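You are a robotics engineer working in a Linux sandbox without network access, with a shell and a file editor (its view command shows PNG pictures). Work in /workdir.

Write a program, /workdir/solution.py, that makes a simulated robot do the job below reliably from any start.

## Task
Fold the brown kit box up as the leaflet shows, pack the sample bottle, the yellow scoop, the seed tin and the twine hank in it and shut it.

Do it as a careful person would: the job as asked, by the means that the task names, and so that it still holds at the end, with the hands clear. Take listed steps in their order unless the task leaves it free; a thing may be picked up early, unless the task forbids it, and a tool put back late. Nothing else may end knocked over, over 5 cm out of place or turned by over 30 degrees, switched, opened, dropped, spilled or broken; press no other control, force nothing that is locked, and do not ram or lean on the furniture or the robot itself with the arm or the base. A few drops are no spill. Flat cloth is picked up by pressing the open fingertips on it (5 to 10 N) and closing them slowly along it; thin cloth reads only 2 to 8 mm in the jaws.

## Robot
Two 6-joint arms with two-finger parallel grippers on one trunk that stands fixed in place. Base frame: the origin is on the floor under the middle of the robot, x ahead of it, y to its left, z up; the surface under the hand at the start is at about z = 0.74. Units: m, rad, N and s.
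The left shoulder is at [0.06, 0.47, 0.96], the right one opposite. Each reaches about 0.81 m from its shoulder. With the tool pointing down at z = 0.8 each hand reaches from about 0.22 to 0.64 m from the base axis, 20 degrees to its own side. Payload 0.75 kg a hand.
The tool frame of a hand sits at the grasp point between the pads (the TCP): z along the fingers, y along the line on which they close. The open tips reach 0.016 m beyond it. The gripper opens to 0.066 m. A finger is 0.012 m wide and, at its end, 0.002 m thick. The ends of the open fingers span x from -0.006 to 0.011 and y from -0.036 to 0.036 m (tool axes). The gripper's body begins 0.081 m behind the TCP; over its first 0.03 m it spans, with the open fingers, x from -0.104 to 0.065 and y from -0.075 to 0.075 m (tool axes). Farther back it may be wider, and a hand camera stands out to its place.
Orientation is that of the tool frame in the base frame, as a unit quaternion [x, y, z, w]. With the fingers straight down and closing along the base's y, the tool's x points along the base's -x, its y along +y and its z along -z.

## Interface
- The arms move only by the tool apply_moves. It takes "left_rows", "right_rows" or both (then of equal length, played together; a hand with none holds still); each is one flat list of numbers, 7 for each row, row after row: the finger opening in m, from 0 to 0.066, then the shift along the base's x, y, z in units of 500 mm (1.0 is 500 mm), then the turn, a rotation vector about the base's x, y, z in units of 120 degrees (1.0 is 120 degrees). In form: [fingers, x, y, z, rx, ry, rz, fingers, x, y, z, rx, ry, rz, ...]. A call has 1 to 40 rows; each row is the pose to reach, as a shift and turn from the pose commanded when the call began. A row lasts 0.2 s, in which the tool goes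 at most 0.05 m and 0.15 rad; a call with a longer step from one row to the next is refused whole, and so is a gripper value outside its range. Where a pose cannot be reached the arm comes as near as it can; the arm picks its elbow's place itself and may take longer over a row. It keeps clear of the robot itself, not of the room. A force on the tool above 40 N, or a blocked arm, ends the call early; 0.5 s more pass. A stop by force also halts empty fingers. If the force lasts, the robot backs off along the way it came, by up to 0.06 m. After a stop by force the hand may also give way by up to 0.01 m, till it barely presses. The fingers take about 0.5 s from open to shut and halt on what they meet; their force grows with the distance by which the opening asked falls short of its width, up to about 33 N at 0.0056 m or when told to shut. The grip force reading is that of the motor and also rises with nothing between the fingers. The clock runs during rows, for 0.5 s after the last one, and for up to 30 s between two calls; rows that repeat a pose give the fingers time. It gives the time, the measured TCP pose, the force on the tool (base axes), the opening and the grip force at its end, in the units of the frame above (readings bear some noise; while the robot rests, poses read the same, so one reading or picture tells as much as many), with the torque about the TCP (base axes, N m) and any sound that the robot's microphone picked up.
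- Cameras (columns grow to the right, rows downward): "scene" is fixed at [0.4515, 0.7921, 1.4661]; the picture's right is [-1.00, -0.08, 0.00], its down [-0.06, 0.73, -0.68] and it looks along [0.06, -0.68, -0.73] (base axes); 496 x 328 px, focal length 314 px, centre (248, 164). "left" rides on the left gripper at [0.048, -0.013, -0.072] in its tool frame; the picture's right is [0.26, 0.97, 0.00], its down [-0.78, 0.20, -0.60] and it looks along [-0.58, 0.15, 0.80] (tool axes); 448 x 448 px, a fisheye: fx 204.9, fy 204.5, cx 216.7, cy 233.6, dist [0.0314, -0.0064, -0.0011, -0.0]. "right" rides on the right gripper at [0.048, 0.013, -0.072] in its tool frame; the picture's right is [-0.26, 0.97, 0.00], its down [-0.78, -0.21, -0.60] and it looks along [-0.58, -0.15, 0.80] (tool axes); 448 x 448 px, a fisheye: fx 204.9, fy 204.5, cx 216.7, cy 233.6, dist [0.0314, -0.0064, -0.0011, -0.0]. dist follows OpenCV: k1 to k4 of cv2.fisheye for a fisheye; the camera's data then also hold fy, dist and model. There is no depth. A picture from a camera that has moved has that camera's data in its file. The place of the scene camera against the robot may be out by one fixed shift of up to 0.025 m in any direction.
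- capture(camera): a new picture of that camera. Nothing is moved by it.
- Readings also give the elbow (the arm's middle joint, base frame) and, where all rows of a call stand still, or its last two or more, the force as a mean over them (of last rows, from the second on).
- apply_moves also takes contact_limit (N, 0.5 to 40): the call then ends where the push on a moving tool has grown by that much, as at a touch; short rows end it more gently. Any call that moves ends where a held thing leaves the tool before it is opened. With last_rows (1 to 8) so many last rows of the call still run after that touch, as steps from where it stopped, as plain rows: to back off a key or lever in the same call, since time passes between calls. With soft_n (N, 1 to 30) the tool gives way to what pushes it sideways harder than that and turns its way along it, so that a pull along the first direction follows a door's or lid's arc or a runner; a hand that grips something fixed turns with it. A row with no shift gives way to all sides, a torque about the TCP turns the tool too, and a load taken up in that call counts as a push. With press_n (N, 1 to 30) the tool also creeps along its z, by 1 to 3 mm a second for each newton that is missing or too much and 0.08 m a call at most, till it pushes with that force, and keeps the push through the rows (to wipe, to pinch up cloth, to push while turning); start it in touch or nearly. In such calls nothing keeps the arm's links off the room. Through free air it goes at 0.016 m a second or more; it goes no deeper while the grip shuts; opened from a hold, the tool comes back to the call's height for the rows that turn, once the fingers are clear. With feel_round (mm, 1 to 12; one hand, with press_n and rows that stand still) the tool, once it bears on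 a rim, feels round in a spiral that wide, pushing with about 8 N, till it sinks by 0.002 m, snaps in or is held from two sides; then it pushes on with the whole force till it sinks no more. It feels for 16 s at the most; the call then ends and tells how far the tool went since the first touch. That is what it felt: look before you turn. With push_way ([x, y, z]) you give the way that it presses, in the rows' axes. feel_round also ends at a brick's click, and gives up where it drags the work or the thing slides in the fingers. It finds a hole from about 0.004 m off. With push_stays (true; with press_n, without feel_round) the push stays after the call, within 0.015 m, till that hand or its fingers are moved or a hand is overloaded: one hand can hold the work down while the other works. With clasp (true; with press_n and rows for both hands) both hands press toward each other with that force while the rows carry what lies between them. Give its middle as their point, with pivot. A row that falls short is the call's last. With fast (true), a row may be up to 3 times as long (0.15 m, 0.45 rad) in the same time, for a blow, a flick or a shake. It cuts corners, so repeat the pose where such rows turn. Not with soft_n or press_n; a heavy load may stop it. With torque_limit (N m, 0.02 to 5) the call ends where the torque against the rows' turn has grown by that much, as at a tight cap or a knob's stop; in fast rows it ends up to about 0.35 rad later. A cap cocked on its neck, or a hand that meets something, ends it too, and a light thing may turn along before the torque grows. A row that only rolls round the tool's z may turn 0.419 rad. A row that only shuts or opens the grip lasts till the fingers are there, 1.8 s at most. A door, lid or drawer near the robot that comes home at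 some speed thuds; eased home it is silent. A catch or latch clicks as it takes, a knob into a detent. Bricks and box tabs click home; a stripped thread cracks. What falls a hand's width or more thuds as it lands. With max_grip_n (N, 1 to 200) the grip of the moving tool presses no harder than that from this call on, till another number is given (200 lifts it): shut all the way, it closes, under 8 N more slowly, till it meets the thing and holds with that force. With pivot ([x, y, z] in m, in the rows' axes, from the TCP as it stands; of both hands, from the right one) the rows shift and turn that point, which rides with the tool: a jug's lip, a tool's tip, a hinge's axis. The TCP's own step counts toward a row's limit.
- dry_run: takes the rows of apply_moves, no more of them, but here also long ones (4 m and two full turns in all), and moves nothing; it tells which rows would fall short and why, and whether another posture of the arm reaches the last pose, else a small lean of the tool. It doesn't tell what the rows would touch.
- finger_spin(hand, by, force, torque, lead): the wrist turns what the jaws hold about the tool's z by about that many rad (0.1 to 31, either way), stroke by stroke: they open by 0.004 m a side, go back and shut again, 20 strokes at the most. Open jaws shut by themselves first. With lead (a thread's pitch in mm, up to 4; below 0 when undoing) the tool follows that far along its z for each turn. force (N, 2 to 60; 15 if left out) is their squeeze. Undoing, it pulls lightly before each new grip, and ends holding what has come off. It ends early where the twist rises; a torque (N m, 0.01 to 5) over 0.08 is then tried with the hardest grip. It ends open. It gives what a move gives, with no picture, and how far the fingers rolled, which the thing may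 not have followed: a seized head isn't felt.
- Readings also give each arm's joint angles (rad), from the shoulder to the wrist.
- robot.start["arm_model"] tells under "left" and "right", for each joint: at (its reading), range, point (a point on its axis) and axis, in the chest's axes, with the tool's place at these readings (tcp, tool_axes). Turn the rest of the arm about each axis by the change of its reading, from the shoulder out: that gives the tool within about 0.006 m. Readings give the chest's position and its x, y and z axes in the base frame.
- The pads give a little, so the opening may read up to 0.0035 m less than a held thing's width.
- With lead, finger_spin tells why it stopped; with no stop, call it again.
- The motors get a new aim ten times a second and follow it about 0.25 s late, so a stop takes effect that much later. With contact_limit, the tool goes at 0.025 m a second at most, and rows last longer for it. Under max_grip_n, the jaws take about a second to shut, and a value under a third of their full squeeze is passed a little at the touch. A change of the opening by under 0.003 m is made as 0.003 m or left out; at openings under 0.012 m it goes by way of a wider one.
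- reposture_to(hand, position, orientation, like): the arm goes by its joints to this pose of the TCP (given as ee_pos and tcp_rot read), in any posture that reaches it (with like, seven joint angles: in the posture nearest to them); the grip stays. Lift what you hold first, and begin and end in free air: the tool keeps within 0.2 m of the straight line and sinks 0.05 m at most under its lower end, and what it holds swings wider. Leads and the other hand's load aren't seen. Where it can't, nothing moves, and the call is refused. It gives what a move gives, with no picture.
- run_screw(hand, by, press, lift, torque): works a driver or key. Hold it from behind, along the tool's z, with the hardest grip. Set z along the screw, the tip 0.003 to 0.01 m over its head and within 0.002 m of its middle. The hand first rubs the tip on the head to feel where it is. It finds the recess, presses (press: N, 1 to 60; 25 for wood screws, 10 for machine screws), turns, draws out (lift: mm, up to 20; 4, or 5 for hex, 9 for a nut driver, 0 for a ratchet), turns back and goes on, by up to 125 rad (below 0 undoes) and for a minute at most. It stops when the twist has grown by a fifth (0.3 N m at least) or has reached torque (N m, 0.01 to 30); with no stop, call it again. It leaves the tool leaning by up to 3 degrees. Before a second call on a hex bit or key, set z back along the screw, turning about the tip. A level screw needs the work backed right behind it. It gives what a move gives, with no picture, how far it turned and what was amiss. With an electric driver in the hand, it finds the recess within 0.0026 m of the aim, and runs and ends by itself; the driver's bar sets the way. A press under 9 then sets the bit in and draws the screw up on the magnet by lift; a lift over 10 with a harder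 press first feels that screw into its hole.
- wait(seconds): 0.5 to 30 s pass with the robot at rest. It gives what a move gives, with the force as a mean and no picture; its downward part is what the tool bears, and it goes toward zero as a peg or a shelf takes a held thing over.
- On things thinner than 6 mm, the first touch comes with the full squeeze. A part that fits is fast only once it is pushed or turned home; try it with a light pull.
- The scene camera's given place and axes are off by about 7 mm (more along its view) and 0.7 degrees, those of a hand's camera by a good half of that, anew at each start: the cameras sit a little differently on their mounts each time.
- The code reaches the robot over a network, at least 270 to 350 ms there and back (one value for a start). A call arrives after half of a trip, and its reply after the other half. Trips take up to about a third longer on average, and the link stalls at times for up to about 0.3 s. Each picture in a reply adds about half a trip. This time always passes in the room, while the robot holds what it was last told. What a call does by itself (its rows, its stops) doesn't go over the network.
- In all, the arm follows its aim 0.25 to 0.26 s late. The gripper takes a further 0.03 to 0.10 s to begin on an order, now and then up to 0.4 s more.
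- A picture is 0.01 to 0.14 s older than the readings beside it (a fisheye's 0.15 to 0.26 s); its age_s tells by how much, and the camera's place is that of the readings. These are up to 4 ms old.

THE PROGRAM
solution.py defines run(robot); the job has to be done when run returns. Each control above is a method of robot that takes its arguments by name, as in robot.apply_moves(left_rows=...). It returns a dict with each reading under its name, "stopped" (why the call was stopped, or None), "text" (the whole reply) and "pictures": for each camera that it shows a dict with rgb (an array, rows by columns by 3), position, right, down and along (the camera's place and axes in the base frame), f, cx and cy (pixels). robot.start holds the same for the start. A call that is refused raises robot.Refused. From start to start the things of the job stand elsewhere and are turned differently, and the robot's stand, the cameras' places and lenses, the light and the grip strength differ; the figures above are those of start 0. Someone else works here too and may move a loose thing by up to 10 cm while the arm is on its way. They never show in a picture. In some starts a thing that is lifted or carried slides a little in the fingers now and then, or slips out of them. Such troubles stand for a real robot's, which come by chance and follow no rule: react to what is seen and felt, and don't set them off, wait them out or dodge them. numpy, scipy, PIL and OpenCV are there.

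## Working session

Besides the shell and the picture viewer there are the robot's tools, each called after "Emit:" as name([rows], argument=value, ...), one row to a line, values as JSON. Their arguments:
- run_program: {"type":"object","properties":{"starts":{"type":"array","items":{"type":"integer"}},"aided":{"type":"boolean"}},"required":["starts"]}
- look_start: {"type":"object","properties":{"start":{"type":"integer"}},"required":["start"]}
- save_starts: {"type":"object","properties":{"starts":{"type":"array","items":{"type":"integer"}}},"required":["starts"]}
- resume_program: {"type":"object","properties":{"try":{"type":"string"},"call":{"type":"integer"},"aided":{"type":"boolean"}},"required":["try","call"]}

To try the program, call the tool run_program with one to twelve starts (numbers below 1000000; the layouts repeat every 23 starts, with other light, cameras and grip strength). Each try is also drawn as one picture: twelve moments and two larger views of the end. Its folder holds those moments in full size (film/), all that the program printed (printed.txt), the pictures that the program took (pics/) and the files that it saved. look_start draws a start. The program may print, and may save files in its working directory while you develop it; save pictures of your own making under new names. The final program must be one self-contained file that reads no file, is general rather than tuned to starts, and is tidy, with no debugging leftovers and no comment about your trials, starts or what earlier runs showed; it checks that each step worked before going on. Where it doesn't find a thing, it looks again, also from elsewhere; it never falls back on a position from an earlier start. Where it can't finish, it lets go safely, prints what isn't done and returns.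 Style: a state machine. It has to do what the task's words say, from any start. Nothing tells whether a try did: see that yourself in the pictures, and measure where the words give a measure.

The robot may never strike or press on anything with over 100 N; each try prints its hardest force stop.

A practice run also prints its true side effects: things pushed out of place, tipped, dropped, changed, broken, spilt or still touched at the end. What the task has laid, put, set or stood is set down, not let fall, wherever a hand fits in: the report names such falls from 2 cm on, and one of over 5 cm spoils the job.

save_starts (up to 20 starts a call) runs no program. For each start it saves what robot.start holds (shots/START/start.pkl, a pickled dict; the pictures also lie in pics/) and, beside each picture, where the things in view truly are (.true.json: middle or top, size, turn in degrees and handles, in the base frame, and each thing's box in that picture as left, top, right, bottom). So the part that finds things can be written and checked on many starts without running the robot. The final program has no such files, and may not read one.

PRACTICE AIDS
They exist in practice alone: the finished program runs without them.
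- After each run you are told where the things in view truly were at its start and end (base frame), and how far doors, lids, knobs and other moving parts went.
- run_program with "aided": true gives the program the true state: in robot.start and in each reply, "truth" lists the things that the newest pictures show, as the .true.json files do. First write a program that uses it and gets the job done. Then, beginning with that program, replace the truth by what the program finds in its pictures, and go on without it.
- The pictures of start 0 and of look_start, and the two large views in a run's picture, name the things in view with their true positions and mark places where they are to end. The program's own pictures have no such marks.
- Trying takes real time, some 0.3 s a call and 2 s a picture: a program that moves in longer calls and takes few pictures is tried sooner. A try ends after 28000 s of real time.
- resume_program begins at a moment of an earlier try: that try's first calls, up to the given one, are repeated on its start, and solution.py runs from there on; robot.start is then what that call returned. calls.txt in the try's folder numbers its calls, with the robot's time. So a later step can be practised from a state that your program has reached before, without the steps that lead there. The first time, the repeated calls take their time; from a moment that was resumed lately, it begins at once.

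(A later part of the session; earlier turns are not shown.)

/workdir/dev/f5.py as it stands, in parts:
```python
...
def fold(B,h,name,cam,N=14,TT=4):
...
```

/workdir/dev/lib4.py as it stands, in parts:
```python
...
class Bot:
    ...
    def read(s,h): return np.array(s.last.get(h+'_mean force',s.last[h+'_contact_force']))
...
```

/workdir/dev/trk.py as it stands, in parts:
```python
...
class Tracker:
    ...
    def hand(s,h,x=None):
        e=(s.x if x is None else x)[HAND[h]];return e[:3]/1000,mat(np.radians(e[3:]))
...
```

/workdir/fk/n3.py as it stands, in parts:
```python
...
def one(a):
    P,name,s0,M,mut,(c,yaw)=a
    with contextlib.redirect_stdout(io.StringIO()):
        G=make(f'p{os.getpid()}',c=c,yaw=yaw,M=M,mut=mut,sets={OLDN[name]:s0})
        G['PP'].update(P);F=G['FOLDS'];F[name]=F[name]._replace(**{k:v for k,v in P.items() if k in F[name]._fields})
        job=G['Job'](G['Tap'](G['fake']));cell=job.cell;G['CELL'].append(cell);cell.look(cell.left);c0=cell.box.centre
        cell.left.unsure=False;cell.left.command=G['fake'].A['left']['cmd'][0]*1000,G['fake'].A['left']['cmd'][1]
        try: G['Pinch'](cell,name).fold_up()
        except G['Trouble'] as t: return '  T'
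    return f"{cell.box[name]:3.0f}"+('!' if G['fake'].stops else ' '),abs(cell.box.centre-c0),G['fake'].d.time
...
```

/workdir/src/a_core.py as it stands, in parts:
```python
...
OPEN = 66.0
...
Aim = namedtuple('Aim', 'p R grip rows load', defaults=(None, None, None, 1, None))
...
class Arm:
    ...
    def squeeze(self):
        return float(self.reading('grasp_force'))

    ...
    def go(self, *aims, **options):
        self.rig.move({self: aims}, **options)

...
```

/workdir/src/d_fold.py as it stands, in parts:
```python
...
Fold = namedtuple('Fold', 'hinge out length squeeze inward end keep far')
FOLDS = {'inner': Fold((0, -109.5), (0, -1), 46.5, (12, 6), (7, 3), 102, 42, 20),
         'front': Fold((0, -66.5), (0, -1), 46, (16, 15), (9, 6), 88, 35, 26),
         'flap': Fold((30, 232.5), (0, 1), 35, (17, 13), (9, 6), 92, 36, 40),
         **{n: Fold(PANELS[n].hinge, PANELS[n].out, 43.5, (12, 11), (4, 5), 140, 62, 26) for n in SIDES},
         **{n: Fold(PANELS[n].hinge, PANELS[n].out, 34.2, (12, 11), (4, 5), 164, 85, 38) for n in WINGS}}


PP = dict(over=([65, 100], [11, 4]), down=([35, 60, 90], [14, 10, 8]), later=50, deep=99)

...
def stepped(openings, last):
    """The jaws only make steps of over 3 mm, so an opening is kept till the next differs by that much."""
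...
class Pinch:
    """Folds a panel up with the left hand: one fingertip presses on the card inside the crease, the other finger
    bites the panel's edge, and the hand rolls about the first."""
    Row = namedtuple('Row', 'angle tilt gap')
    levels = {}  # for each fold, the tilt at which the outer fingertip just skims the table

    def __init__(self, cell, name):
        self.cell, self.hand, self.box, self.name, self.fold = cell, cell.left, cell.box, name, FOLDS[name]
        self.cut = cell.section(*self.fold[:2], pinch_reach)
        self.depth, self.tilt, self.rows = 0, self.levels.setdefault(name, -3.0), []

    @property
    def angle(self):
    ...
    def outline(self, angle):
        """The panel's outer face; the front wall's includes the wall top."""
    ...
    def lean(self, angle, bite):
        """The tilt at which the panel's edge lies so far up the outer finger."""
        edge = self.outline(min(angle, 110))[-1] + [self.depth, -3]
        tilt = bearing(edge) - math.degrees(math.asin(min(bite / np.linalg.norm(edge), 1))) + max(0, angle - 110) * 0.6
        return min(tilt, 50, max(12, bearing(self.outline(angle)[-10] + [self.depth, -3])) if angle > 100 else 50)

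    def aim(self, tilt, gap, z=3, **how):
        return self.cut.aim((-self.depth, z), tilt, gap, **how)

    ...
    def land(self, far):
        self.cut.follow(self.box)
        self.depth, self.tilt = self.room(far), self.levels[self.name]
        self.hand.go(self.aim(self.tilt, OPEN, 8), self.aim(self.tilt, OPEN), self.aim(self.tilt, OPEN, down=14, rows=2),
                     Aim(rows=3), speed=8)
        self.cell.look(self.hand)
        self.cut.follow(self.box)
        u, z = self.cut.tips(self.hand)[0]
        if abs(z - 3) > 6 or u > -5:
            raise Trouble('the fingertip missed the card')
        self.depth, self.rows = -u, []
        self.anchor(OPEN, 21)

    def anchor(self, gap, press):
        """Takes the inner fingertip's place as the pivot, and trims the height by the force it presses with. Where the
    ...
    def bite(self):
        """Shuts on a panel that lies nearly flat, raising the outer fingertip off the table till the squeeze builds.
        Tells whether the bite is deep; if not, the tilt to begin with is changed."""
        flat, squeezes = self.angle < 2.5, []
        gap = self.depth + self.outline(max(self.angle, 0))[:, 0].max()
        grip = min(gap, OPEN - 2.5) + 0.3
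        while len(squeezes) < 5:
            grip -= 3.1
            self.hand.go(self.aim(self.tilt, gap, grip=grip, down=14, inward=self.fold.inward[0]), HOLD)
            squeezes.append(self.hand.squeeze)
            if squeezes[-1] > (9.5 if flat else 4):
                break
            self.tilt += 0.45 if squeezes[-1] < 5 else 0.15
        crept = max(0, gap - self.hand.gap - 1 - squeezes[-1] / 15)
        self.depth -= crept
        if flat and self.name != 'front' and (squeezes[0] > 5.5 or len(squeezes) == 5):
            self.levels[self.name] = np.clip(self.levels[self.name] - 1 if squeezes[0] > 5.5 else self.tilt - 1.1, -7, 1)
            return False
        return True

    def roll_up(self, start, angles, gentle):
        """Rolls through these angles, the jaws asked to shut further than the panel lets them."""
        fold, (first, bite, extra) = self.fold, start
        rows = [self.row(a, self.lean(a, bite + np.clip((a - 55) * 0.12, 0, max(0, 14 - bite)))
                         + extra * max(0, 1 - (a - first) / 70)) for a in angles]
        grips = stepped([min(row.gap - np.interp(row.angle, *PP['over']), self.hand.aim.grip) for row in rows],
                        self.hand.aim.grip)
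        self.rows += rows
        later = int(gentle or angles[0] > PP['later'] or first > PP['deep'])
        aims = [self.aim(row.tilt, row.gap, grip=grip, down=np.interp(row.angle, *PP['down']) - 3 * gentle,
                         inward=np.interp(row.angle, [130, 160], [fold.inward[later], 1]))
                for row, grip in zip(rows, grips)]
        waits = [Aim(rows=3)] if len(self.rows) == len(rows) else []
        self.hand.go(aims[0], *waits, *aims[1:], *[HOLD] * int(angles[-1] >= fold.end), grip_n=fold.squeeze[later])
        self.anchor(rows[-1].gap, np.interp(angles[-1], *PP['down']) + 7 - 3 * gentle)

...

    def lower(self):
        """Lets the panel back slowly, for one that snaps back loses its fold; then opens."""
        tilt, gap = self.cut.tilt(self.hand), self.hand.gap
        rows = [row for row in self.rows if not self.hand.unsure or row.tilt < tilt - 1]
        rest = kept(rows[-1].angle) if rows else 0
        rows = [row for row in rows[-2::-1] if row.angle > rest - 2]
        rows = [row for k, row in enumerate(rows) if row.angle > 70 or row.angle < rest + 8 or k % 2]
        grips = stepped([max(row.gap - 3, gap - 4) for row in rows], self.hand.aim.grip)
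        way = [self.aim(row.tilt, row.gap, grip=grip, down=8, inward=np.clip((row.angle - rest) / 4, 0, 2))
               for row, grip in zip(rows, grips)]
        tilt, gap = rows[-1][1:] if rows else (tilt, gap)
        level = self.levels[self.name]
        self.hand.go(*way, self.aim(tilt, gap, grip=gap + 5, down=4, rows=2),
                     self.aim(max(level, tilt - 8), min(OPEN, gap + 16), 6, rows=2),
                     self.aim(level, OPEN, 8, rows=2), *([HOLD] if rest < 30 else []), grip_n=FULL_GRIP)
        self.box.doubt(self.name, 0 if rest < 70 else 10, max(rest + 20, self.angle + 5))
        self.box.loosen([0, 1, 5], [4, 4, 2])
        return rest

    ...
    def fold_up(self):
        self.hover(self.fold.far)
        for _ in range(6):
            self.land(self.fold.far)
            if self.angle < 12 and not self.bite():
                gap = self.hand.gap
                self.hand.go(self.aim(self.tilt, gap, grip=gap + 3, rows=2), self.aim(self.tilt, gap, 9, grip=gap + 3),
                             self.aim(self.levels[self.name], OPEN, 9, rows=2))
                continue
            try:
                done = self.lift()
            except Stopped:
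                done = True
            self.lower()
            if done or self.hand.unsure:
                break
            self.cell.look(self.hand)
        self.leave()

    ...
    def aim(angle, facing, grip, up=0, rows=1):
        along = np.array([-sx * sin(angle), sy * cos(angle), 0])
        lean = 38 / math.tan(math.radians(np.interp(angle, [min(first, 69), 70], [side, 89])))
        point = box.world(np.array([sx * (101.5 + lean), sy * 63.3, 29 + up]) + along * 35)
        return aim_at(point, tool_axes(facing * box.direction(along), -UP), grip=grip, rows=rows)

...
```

```bash
cd /workdir && python - <<'EOF'
p='src/d_fold.py';s=open(p).read()
def rep(a,b):
    global s
    assert s.count(a)==1,(s.count(a),a)
    s=s.replace(a,b)
rep(s[s.index("    def roll_up(self, start"):s.index("    def lower(self):")],'''    def roll_up(self, start, angles):
        """Rolls through these angles, the jaws asked to shut further than the panel lets them."""
        fold, (first, bite, extra) = self.fold, start
        rows = [self.row(a, self.lean(a, bite + np.clip((a - 55) * 0.12, 0, max(0, 14 - bite)))
                         + extra * max(0, 1 - (a - first) / 70)) for a in angles]
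        deep = first > self.FLAT
        grips = stepped([min(row.gap - (np.interp(row.angle, *PP['over']) if deep else 11), self.hand.aim.grip)
                         for row in rows], self.hand.aim.grip)
        downs = np.interp(angles, *PP['down'])
        aims = [self.aim(row.tilt, row.gap, grip=grip, down=down, inward=np.interp(row.angle, [130, 160], [fold.inward[deep], 1]))
                for row, grip, down in zip(rows, grips, downs)]
        self.hand.go(aims[0], *([] if self.rows else [Aim(rows=1 + 2 * deep)]), *aims[1:], grip_n=fold.squeeze[deep])
        self.rows += rows
        self.anchor(rows[-1].gap, downs[-1] + 7)

    def lift(self):
        """Bends the panel as far as its bite allows: a flat one only so far that it can be taken deeper next time."""
        first = max(0, float(self.angle))
        bite = self.outline(first)[-1, 1]
        start = first, bite, max(self.tilt - self.lean(first, bite), -20) if first < 60 else 0
        end = self.fold.end if first > self.FLAT else PP['first']
        angles = [first - 2.5 * (first > 12)]
        while angles[-1] < end:
            angles.append(min(end, angles[-1] + (2.5 if angles[-1] < min(first + 25, 50) else 4.5 if angles[-1] < 70 else 7)))
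        for stage in np.split(angles[1:], np.searchsorted(angles[1:], [a for a in (22, 56, 85, 115) if first + 8 < a < end - 12])):
            self.roll_up(start, stage)
            if first <= self.FLAT and self.hand.squeeze < 3 and stage[-1] < end:
                self.rows = []
                break
        return end == self.fold.end

''')
rep("    levels = {}  #","    FLAT = 9\n    levels = {}  #")
rep("if self.angle < 12 and not self.bite():","if self.angle <= self.FLAT and not self.bite():")
rep("PP = dict(over=([65, 100], [11, 4]), down=([35, 60, 90], [14, 10, 8]), later=50, deep=99)","PP = dict(over=([65, 100], [6, 3]), down=([35, 60, 90], [16, 15, 12]), first=42)")
rep("46.5, (12, 6), (7, 3), 102","46.5, (12, 7), (7, 3), 102")
rep("43.5, (12, 11), (4, 5)","43.5, (12, 8), (4, 5)")
rep("34.2, (12, 11), (4, 5)","34.2, (12, 8), (4, 5)")
rep("down=14, rows=2),\n                     Aim(rows=3), speed=8)","down=16, rows=2),\n                     Aim(rows=3), speed=8)")
rep("self.anchor(OPEN, 21)","self.anchor(OPEN, 23)")
rep("grip=grip, down=14, inward=self.fold.inward[0]","grip=grip, down=16, inward=self.fold.inward[0]")
open(p,'w').write(s)
p='fk/n3.py';s=open(p).read()
rep("cell.left.unsure=False;","cell.left.unsure=False;cell.left.error=np.radians([0,0,0,*P.get('err',(0,0)),0])*(1 if mut>0.6 else -1);")
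open(p,'w').write(s)
EOF
time python fk/n3.py "
study([{},dict(err=(0.7,0.5)),dict(over=([65,100],[4,2]))],s0=(0,11,24))
W=(((0.40,0.22),0),((0.40,0.20),20))
study([{},dict(squeeze=(12,10))],'right wing',(0,12,24,50),(((0.52,0.20),60),((0.55,0.26),100)))"
```

```text
 76  31  29 | 76  34! 77 | 77  76  76  slide5 t28 {}
 34  75  76 | 72  76  45 | 76  76  76  slide3 t29 {'err': (0.7, 0.5)}
 76  75  32 | 76  75  77 | 77  76  76  slide3 t28 {'over': ([65, 100], [4, 2])}
 87  42  90 | 36  44  48 | 93  93  93 | 91  92  91  slide4 t26 {}
 30  23  32 | 29  24  23 | 93  92  92 | 91  91  91  slide4 t26 {'squeeze': (12, 10)}
real	0m54.174s
user	1m40.865s
sys	0m0.227s
```

```bash
cd /workdir && sed -n '/^fold_up inner psi67 r422/,/^fold_up front psi74/p' runs/067_start9/det.txt | grep -v "hover\|carry l\|lower l\|leave l" | cut -c1-90 | sed 's/ [0-9.]*s$//' | head -50; python fk/n3.py "
study([dict(squeeze=(12,6)),dict(squeeze=(10,6),first=46)],s0=(0,11,16))
study([dict(squeeze=(12,6)),dict(squeeze=(12,5))],'right wing',(0,12,17),(((0.52,0.20),60),((0.55,0.26),100)))"
```

```text
fold_up inner psi67 r422 c212 t473+63 T=27(+16) I=6(-22) 
   c247 land l 1,-91,3 0,-156,0 e1 F20/19 g65.5/66/0
 #71 land  442,351,155 d-4,4,-0 t0 T=27(+10) I=6(-13) ls=72(+7) lfe=87(+7)
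   c249 roll_up l -1,-92,1 -1,-139,11 e3 F14/10 g47.5/44/4
 #72 lift  442,349,155 d-4,2,-0 t0 T=43(+15) I=12(-16) ls=72(+8) lfe=87(+7)
   c251 roll_up l 4,-92,-3 3,-125,19 e6 F26/26 g39.3/40/0
   c252 roll_up l 7,-91,-4 7,-116,22 e8 F8/6 g35.9/36/0
 #73 leave  443,348,154 d-3,1,-1 t0 T=46 I=7(-5) ls=72(+7) lfe=87(+7)
fold_up inner psi67 r423 c243 t536+24 T=46 
   c259 land l 1,-53,3 1,-119,0 e1 F21/19 g65.7/66/0
 #75 land  445,347,155 d-1,0,-0 t0 T=64(-18)
   c261 bite l 3,-58,5 3,-114,2 e2 F23/17 g56.8/59/0
   c262 bite l 3,-57,5 3,-114,2 e2 F24/19 g56.8/56/0
   c263 bite l 3,-58,4 3,-112,2 e1 F24/19 g54.9/53/7
   c264 bite l 3,-57,4 4,-111,3 e1 F24/20 g54.0/50/12
   c265 roll_up l 7,-57,3 6,-103,19 e7 F20/17 g48.3/45/9
   c266 roll_up l 12,-62,-1 12,-93,28 e9 F28/21 g42.2/41/4
 #76 lift LOST 445,347,155 d-1,0,-0 t0 F=52(-51) T=81(-36)
   c268 roll_up l 13,-65,2 13,-89,31 e4 F18/12 g37.8/34/10
 #77 leave  445,347,154 d-1,0,-1 t0 F=30 T=46
fold_up front psi72 r407 c255 t560+35 F=30 
   c275 land l 1,-45,4 2,-110,0 e2 F23/21 g65.4/66/0
 #79 land  444,348,155 d-2,1,-0 t0
   c277 roll_up l 1,-41,2 1,-88,10 e7 F17/13 g47.9/49/0
 #80 lift  445,348,154 d-1,1,-1 t0 F=62 T=47(-6) I=7(+6)
   c279 roll_up l 7,-39,-2 7,-71,18 e7 F17/16 g37.4/38/0
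 #81 leave  444,347,154 d-2,-0,-1 t0 F=46 T=43
fold_up front psi74 r410 c271 t594+24 F=46 T=43 
 77  76  36 | 77  77  58 | 77  76  77  slide2 t28 {'squeeze': (12, 6)}
 76  76  40 | 77  77  58 | 77  76  77  slide2 t28 {'squeeze': (10, 6), 'first': 46}
 93  91  91 | 90  92  91 | 90  89  88  slide2 t28 {'squeeze': (12, 6)}
 93  92  91 | 92  92  92 | 90  90  89  slide2 t28 {'squeeze': (12, 5)}
```

```bash
cd /workdir; ls; wc -l src/*; cat src/a_core.py
```

```text
__pycache__
dev
fk
kin0.py
last.sh
mk.sh
o.sh
pics
runs
sheet.py
shots
solution.py
src
start0
t.py
t2.py
tl.py
tl2.py
v
  386 src/a_core.py
  418 src/b_model.py
  244 src/c_cell.py
  475 src/d_fold.py
    9 src/f_goods.py
  119 src/g_job.py
   78 src/z_dev.py
 1729 total
"""Folds the kit box as its leaflet shows, packs the four goods in it and shuts the lid.

The left hand folds while the right one holds the card down. Both hand cameras follow a jointed model of the box, and
every state of the job looks at its result before it hands over to the next.
Lengths are in mm and forces in N; creases, tilts and yaws are in degrees, joints in rad.
"""
import math
import re
from collections import Counter, namedtuple
from itertools import product

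import cv2
import numpy as np
from scipy.ndimage import gaussian_filter, map_coordinates
from scipy.optimize import least_squares
from scipy.spatial.transform import Rotation

TABLE = 740.0
UP = np.array([0.0, 0.0, 1.0])
DOWNWARD = np.diag([-1.0, 1.0, -1.0])
TIPS = np.array([4.7, 0.0, 16.0])  # midway between the fingertips, in the tool's axes
OPEN = 66.0
FULL_GRIP = 200


class Trouble(Exception):
    """A step could not be carried through: the hands are freed, and it is taken up again."""


class Stopped(Trouble):
    """The robot ended a move early."""


class Lost(Trouble):
    """The picture does not agree with the model of the box."""


# ------------------------------------------------------------------------------------------------ geometry
def sin(degrees):
    return math.sin(math.radians(degrees))


def cos(degrees):
    return math.cos(math.radians(degrees))


def heading(degrees):
    return np.array([cos(degrees), sin(degrees)])


def bearing(v):
    return math.degrees(math.atan2(v[1], v[0]))


def wrap(degrees):
    return (degrees + 180) % 360 - 180


def spin(degrees):
    return np.exp(1j * np.radians(degrees))


def unit(v):
    return v / np.maximum(np.linalg.norm(v, axis=-1, keepdims=True), 1e-12)


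def cross(a, b):
    return np.array([a[1] * b[2] - a[2] * b[1], a[2] * b[0] - a[0] * b[2], a[0] * b[1] - a[1] * b[0]])


def about_y(a):
    c, s = math.cos(a), math.sin(a)
    return np.array([[c, 0, s], [0, 1, 0], [-s, 0, c]])


def about_z(a):
    c, s = math.cos(a), math.sin(a)
    return np.array([[c, -s, 0], [s, c, 0], [0, 0, 1]])


def turned(vector):
    return cv2.Rodrigues(np.asarray(vector, float))[0]


def turn_between(R0, R1):
    return Rotation.from_matrix(R1 @ R0.T).as_rotvec()


def tool_axes(x, z):
    return np.array([x, cross(z, x), z]).T


# ------------------------------------------------------------------------------------------------ the arms
Aim = namedtuple('Aim', 'p R grip rows load', defaults=(None, None, None, 1, None))
Aim.__doc__ = """A pose of the TCP to reach in at least so many rows, with the opening and the wrench to exert there."""
HOLD = Aim(rows=2)


def aim_at(point, R, on=TIPS, grip=None, rows=1, push=(0, 0, 0), through=None):
    """Brings the tool's point `on` to `point`; the push acts through that point, or through another of the tool."""
    lever = R @ (on if through is None else through)
    return Aim(point - R @ on, R, grip, rows, np.r_[push, cross(lever, push)])


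class Arm:
    """Kinematics of one arm, and a model of its soft, sticking joints by which commands are corrected."""
    LOW = np.array([-3.054, -1.815, 0.035, -3.054, -1.832, -3.054])
    HIGH = np.array([3.054, 1.2217, 3.106, 3.054, 2.199, 3.054])
    STIFFNESS = np.array([105, 127, 225, 45, 88, 10]) * 1e3
    FRICTION = np.array([0.25, 2.32, 1.6, 0.09, 0.32, 0.03]) * 1e3
    PLAY = np.array([2.8, 18.6, 7, 2.7, 3.7, 3]) / 1e3
    ELBOW, FOREARM, HAND = np.array([59.6, 0, 300]), 300, 199.7

    def __init__(self, rig, name):
        self.rig, self.name = rig, name
        self.side = 1 if name == 'right' else -1
        self.shoulder = np.array([60, -470.0 * self.side, 960])
        self.error = np.zeros(6)  # what the joints truly stand at, beyond their readings
        self.shift, self.twist = np.zeros(3), np.eye(3)  # and where the hand then still lies off
        self.offset = np.zeros(6)  # what the joints miss their aim by
        self.still = np.zeros(6)
        self.resync(self.gap)

    def forward(self, q):
        upper = about_z(self.side * q[0]) @ about_y(q[1])
        fore = upper @ about_y(q[2])
        R = fore @ about_z(self.side * q[3]) @ about_y(q[4]) @ about_z(self.side * q[5])
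        return self.shoulder + upper @ self.ELBOW + fore[:, 2] * self.FOREARM + R[:, 2] * self.HAND, R

    def inverse(self, p, R, near=None):
        wrist = p - self.HAND * R[:, 2] - self.shoulder
        pan, r = math.atan2(wrist[1], wrist[0]), math.hypot(wrist[0], wrist[1])
        span, upper = math.hypot(r, wrist[2]), math.hypot(*self.ELBOW)
        c = (upper ** 2 + span ** 2 - self.FOREARM ** 2) / (2 * upper * span)
        if abs(c) > 1:
            return None
        lift = math.atan2(r, wrist[2]) - math.acos(c)
        pitch = math.atan2(r - upper * math.sin(lift), wrist[2] - upper * math.cos(lift))
        lift -= math.atan2(self.ELBOW[0], self.ELBOW[2])
        M = (about_z(pan) @ about_y(pitch)).T @ R
        q = np.array([self.side * pan, lift, pitch - lift, self.side * math.atan2(M[1, 2], M[0, 2]),
                      math.acos(min(1, max(-1, M[2, 2]))), self.side * math.atan2(M[2, 1], -M[2, 0])])
        if near is None:
            return q
        flipped = q * [1, 1, 1, 1, -1, 1] + [0, 0, 0, math.pi, 0, math.pi]
        return min((near + (c - near + math.pi) % math.tau - math.pi for c in (q, flipped)),
                   key=lambda c: abs(c - near).sum())

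    def jacobian(self, q):
        upper = about_z(self.side * q[0]) @ about_y(q[1])
        fore = upper @ about_y(q[2])
        wrist = fore @ about_z(self.side * q[3])
        z = (wrist @ about_y(q[4]))[:, 2]
        hand = z * self.HAND
        from_elbow = hand + fore[:, 2] * self.FOREARM
        whole = from_elbow + upper @ self.ELBOW
        axes = np.array([UP * self.side, upper[:, 1], upper[:, 1], self.side * fore[:, 2], wrist[:, 1], self.side * z])
        return np.r_[np.cross(axes, [whole, whole, from_elbow, hand, hand, hand]).T, axes.T]

    def sag(self, q):
        upper, fore = math.sin(q[1]), math.sin(q[1] + q[2])
        return -1.4 * self.jacobian(q)[2] / self.STIFFNESS + [0, 0.017 * upper + 0.0133 * fore, 0.004 * fore, 0, 0, 0]

    @staticmethod
    def torque_bias(q):
        upper, fore = math.sin(q[1]), math.sin(q[1] + q[2])
        return np.array([0, -660 * upper - 550 * fore, -290 * fore, 0, 0, 0])

    def joints_for(self, aim, near=None):
        return self.inverse(aim.p - self.shift, self.twist.T @ aim.R, near)

    def margin(self, aims):
        """How far, in rad, the arm keeps from its limits and from a straight wrist or elbow along these aims."""
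        q, least = None, 9
        for aim in aims:
            q = self.joints_for(aim, q)
            if q is None:
                return -9
            least = min(least, (self.HIGH - q).min(), (q - self.LOW).min(), q[4] - 0.22, q[2] - 0.45)
        return least

    def easiest(self, choices, path):
        """The choice whose path the arm can follow with the least turning."""
        def effort(choice):
            q = self.joints_for(path(choice)[0])
            return abs(q - self.q).max() + 0.7 * abs(q[5])
        choices = [choice for choice in choices if self.margin(path(choice)) > 0.05]
        if not choices:
            raise Trouble(f'out of the {self.name} hand\'s reach')
        return min(choices, key=effort)

    def reading(self, name):
        return np.array(self.rig.reply[f'{self.name}_{name}'], float)

    @property
    def gap(self):
        return float(self.reading('gripper_width')) * 1000

    @property
    def squeeze(self):
        return float(self.reading('grasp_force'))

    def read_joints(self):
        q = self.reading('joint angles')[[0, 1, 3, 4, 5, 6]]
        return self.inverse(self.reading('ee_pos') * 1000, self.forward(q)[1], q)

    def placed(self, q):
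        p, R = self.forward(q)
        return p + self.shift, self.twist @ R

    def pose(self):
        return self.placed(self.read_joints() + self.error)

    def fingertips(self):
        p, R = self.pose()
        return [p + R @ (TIPS + [0, sign * self.gap / 2, 0]) for sign in (-1, 1)]

    @property
    def force(self):
        return self.reading('contact_force')

    def correct(self, error, shift, twist):
        """Takes a new estimate of the readings' errors; the hand stays where it is."""
        self.q = self.q + error - self.error
        self.error, self.shift, self.twist = error, shift, twist
        self.aim = Aim(*self.placed(self.q), *self.aim[2:])

    def resync(self, grip):
        """Works out the standing command from the readings, as is needed after a stop."""
        q, force = self.read_joints(), self.force
        moment = self.reading('moment') * 1000 - cross(self.HAND * self.forward(q)[1][:, 2], force)
        torque = self.jacobian(q).T @ np.r_[force, moment] + self.torque_bias(q)
        self.command = self.forward(q - self.sag(q) - torque / self.STIFFNESS)
        self.q, self.aim = q + self.error, Aim(*self.pose(), grip, 1, np.zeros(6))
        self.sliding, self.unsure = np.zeros(6), True

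    def steps(self, aims, speed, turn):
        """Cuts a path into one aim for each row."""
        last, rows = self.aim, []
        for aim in aims:
            p, R = last.p if aim.p is None else aim.p, last.R if aim.R is None else aim.R
            grip = last.grip if aim.grip is None else min(max(aim.grip, 0), OPEN)
            load = aim.load if aim.load is not None else last.load * (aim.p is None)
            swing = turn_between(last.R, R)
            count = math.ceil(max(np.linalg.norm(p - last.p) / speed, np.linalg.norm(swing) / turn, aim.rows) - 1e-6)
            for f in np.arange(1, count + 1) / count:
                rows.append(Aim(last.p + (p - last.p) * f, turned(swing * f) @ last.R,
                                last.grip + (grip - last.grip) * f, 1, last.load + (load - last.load) * f))
            last = rows[-1]
        return rows

    def solve(self, steps):
        q, path = self.q, []
        for step in steps:
            q = self.joints_for(step, q)
            if q is None or (q > self.HIGH).any() or (q < self.LOW).any() or abs(q[4]) < 0.18:
                raise Trouble(f'out of the {self.name} hand\'s reach')
            path.append(q)
        return path

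    def commands(self, steps, path):
        """The poses to command so that the joints, with their sag, friction and load, come to rest on the path."""
        out = []
        for step, q in zip(steps, path):
            self.still = np.where(abs(q - self.q) < 0.0005, self.still + 1, 0)
            self.sliding = np.clip(self.sliding + (q - self.q) / 0.002, -1, 1)
            if np.linalg.norm(step.load[:3]) > 1:
                self.sliding = np.where(self.still > 1, self.sliding * 0.3, self.sliding)
            self.q, self.aim = q, step
            lead = self.PLAY * self.sliding + self.jacobian(q).T @ step.load / self.STIFFNESS
            out.append((*self.forward(q - self.error - self.offset - self.sag(q) + lead), step.grip))
        return out

    def go(self, *aims, **options):
        self.rig.move({self: aims}, **options)

    def reposture(self, aim):
        """Goes to a pose by the joints, after which the standing command is known exactly."""
        q = self.joints_for(aim)
        if q is None:
            raise Trouble(f'out of the {self.name} hand\'s reach')
        p, R = self.forward(q - self.error - self.sag(q))
        self.rig.call('reposture_to', hand=self.name, position=(p / 1000).tolist(),
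                      orientation=Rotation.from_matrix(R).as_quat().tolist(), like=np.insert(q, 2, 0).tolist())
        self.command, self.q, self.aim = (p, R), q, Aim(aim.p, aim.R, self.aim.grip, 1, np.zeros(6))
        self.sliding, self.offset, self.unsure = np.zeros(6), np.zeros(6), False

    def travel(self, aim, height):
        """Rises to the height, swings over by the joints and comes down on the aim."""
        height = max(height, aim.p[2], self.aim.p[2])
        start, end = Aim(np.r_[self.aim.p[:2], height], self.aim.R), Aim(np.r_[aim.p[:2], height], aim.R, aim.grip)
        q0, q1 = self.joints_for(start, self.q), self.joints_for(end)
        if q0 is None or q1 is None:
            raise Trouble(f'out of the {self.name} hand\'s reach')
        way = [start]
        if self.unsure:
            self.go(start, speed=45)
            self.reposture(end)
            way, q0 = [], q1
        for q in np.linspace(q0, q1, max(1, int(abs(q1 - q0).max() / 0.3)) + 1)[1:]:
            p, R = self.placed(q)
            way.append(Aim(np.r_[p[:2], height], R, aim.grip))
        self.go(*way, Aim(aim.p, aim.R, aim.grip), HOLD, speed=45, turn=0.14)
        self.offset += 0.35 * (self.read_joints() + self.error - self.q) - 0.15 * self.offset


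class Rig:
    """The robot: plays paths on one arm or both, and keeps the last reply."""

    def __init__(self, robot):
        self.robot, self.reply = robot, robot.start
        self.left, self.right = Arm(self, 'left'), Arm(self, 'right')
        self.pin = None  # the aim with which the right hand holds the card down
        self.clicks = 0

    def call(self, tool, **arguments):
        try:
            self.reply = getattr(self.robot, tool)(**arguments)
        except self.robot.Refused as refusal:
            for arm in (self.left, self.right):
                arm.resync(arm.aim.grip)
            raise Trouble(f'refused: {refusal}') from None
        self.clicks += sum(line.count('click') for line in self.reply['text'].splitlines() if 'heard' in line)

    @staticmethod
    def within_limits(starts, commands):
        """Adds rows wherever one of the arms would have to take too long a step."""
        rows = {arm: [] for arm in commands}
        for ends in zip(*commands.values()):
            moves = [(a[0], a[1], b[0] - a[0], turn_between(a[1], b[1]), b[2]) for a, b in zip(starts, ends)]
            count = math.ceil(max(max(np.linalg.norm(m[2]) / 48, np.linalg.norm(m[3]) / 0.145, 1) for m in moves))
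            for arm, (p, R, shift, swing, grip) in zip(rows, moves):
                rows[arm] += [(p + shift * f, turned(swing * f) @ R, grip) for f in np.arange(1, count + 1) / count]
            starts = ends
        return rows

    def send(self, rows, options):
        """Plays as many of the rows as one call takes, and tells how many those were."""
        count = min(40, len(next(iter(rows.values()))))
        flat = {}
        for arm, own in rows.items():
            p0, R0 = arm.command
            flat[arm] = np.array([np.r_[grip / 1000, (p - p0) / 500, turn_between(R0, R) / math.radians(120)]
                                  for p, R, grip in own[:count]])
            count = min([count, *np.flatnonzero(np.linalg.norm(flat[arm][:, 4:], axis=1) > 1.24)])
            flat[arm][:, 0] = flat[arm][:, 0].clip(0, OPEN / 1000)
        self.call('apply_moves', **{f'{arm.name}_rows': flat[arm][:count].ravel().tolist() for arm in rows}, **options)
        for arm, own in rows.items():
            arm.command = own[count - 1][:2]
        return count

    def move(self, paths, speed=24, turn=0.11, grip_n=None):
        """Plays a path of aims on each arm given; speed and turn are the most for one row."""
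        steps = {arm: arm.steps(aims, speed, turn) for arm, aims in paths.items()}
        longest = max(map(len, steps.values()))
        steps = {arm: own + own[-1:] * (longest - len(own)) for arm, own in steps.items()}
        joints = {arm: arm.solve(own) for arm, own in steps.items()}
        rows = {arm: arm.commands(own, joints[arm]) for arm, own in steps.items()}
        options = {} if grip_n is None else {'max_grip_n': float(grip_n)}
        while len(next(iter(rows.values()))):
            rows = self.within_limits([arm.command for arm in rows], rows)
            done = self.send(rows, options)
            if self.reply['stopped']:
                row = re.search(r'stopped in row (\d+)', self.reply['text'])
                slipped = row and 'held thing' in self.reply['text']
                for arm, own in rows.items():
                    planned = arm.q, arm.aim
                    arm.resync(arm.gap)
                    if slipped:
                        arm.q, arm.aim = planned
                if not slipped:
                    why = str(self.reply['stopped'])
                    self.press_again(paths)
                    raise Stopped(why)
                done = max(1, min(int(row.group(1)), len(own) - 1))
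            rows = {arm: own[done:] for arm, own in rows.items()}

    def press_again(self, moved):
        """A stop also takes the push off the hand that stood still."""
        pin, self.pin = self.pin, None
        for arm in (self.left, self.right):
            if arm not in moved:
                arm.resync(arm.aim.grip)
        if pin and self.right not in moved:
            self.right.go(pin._replace(rows=3), HOLD)
            self.pin = pin
```

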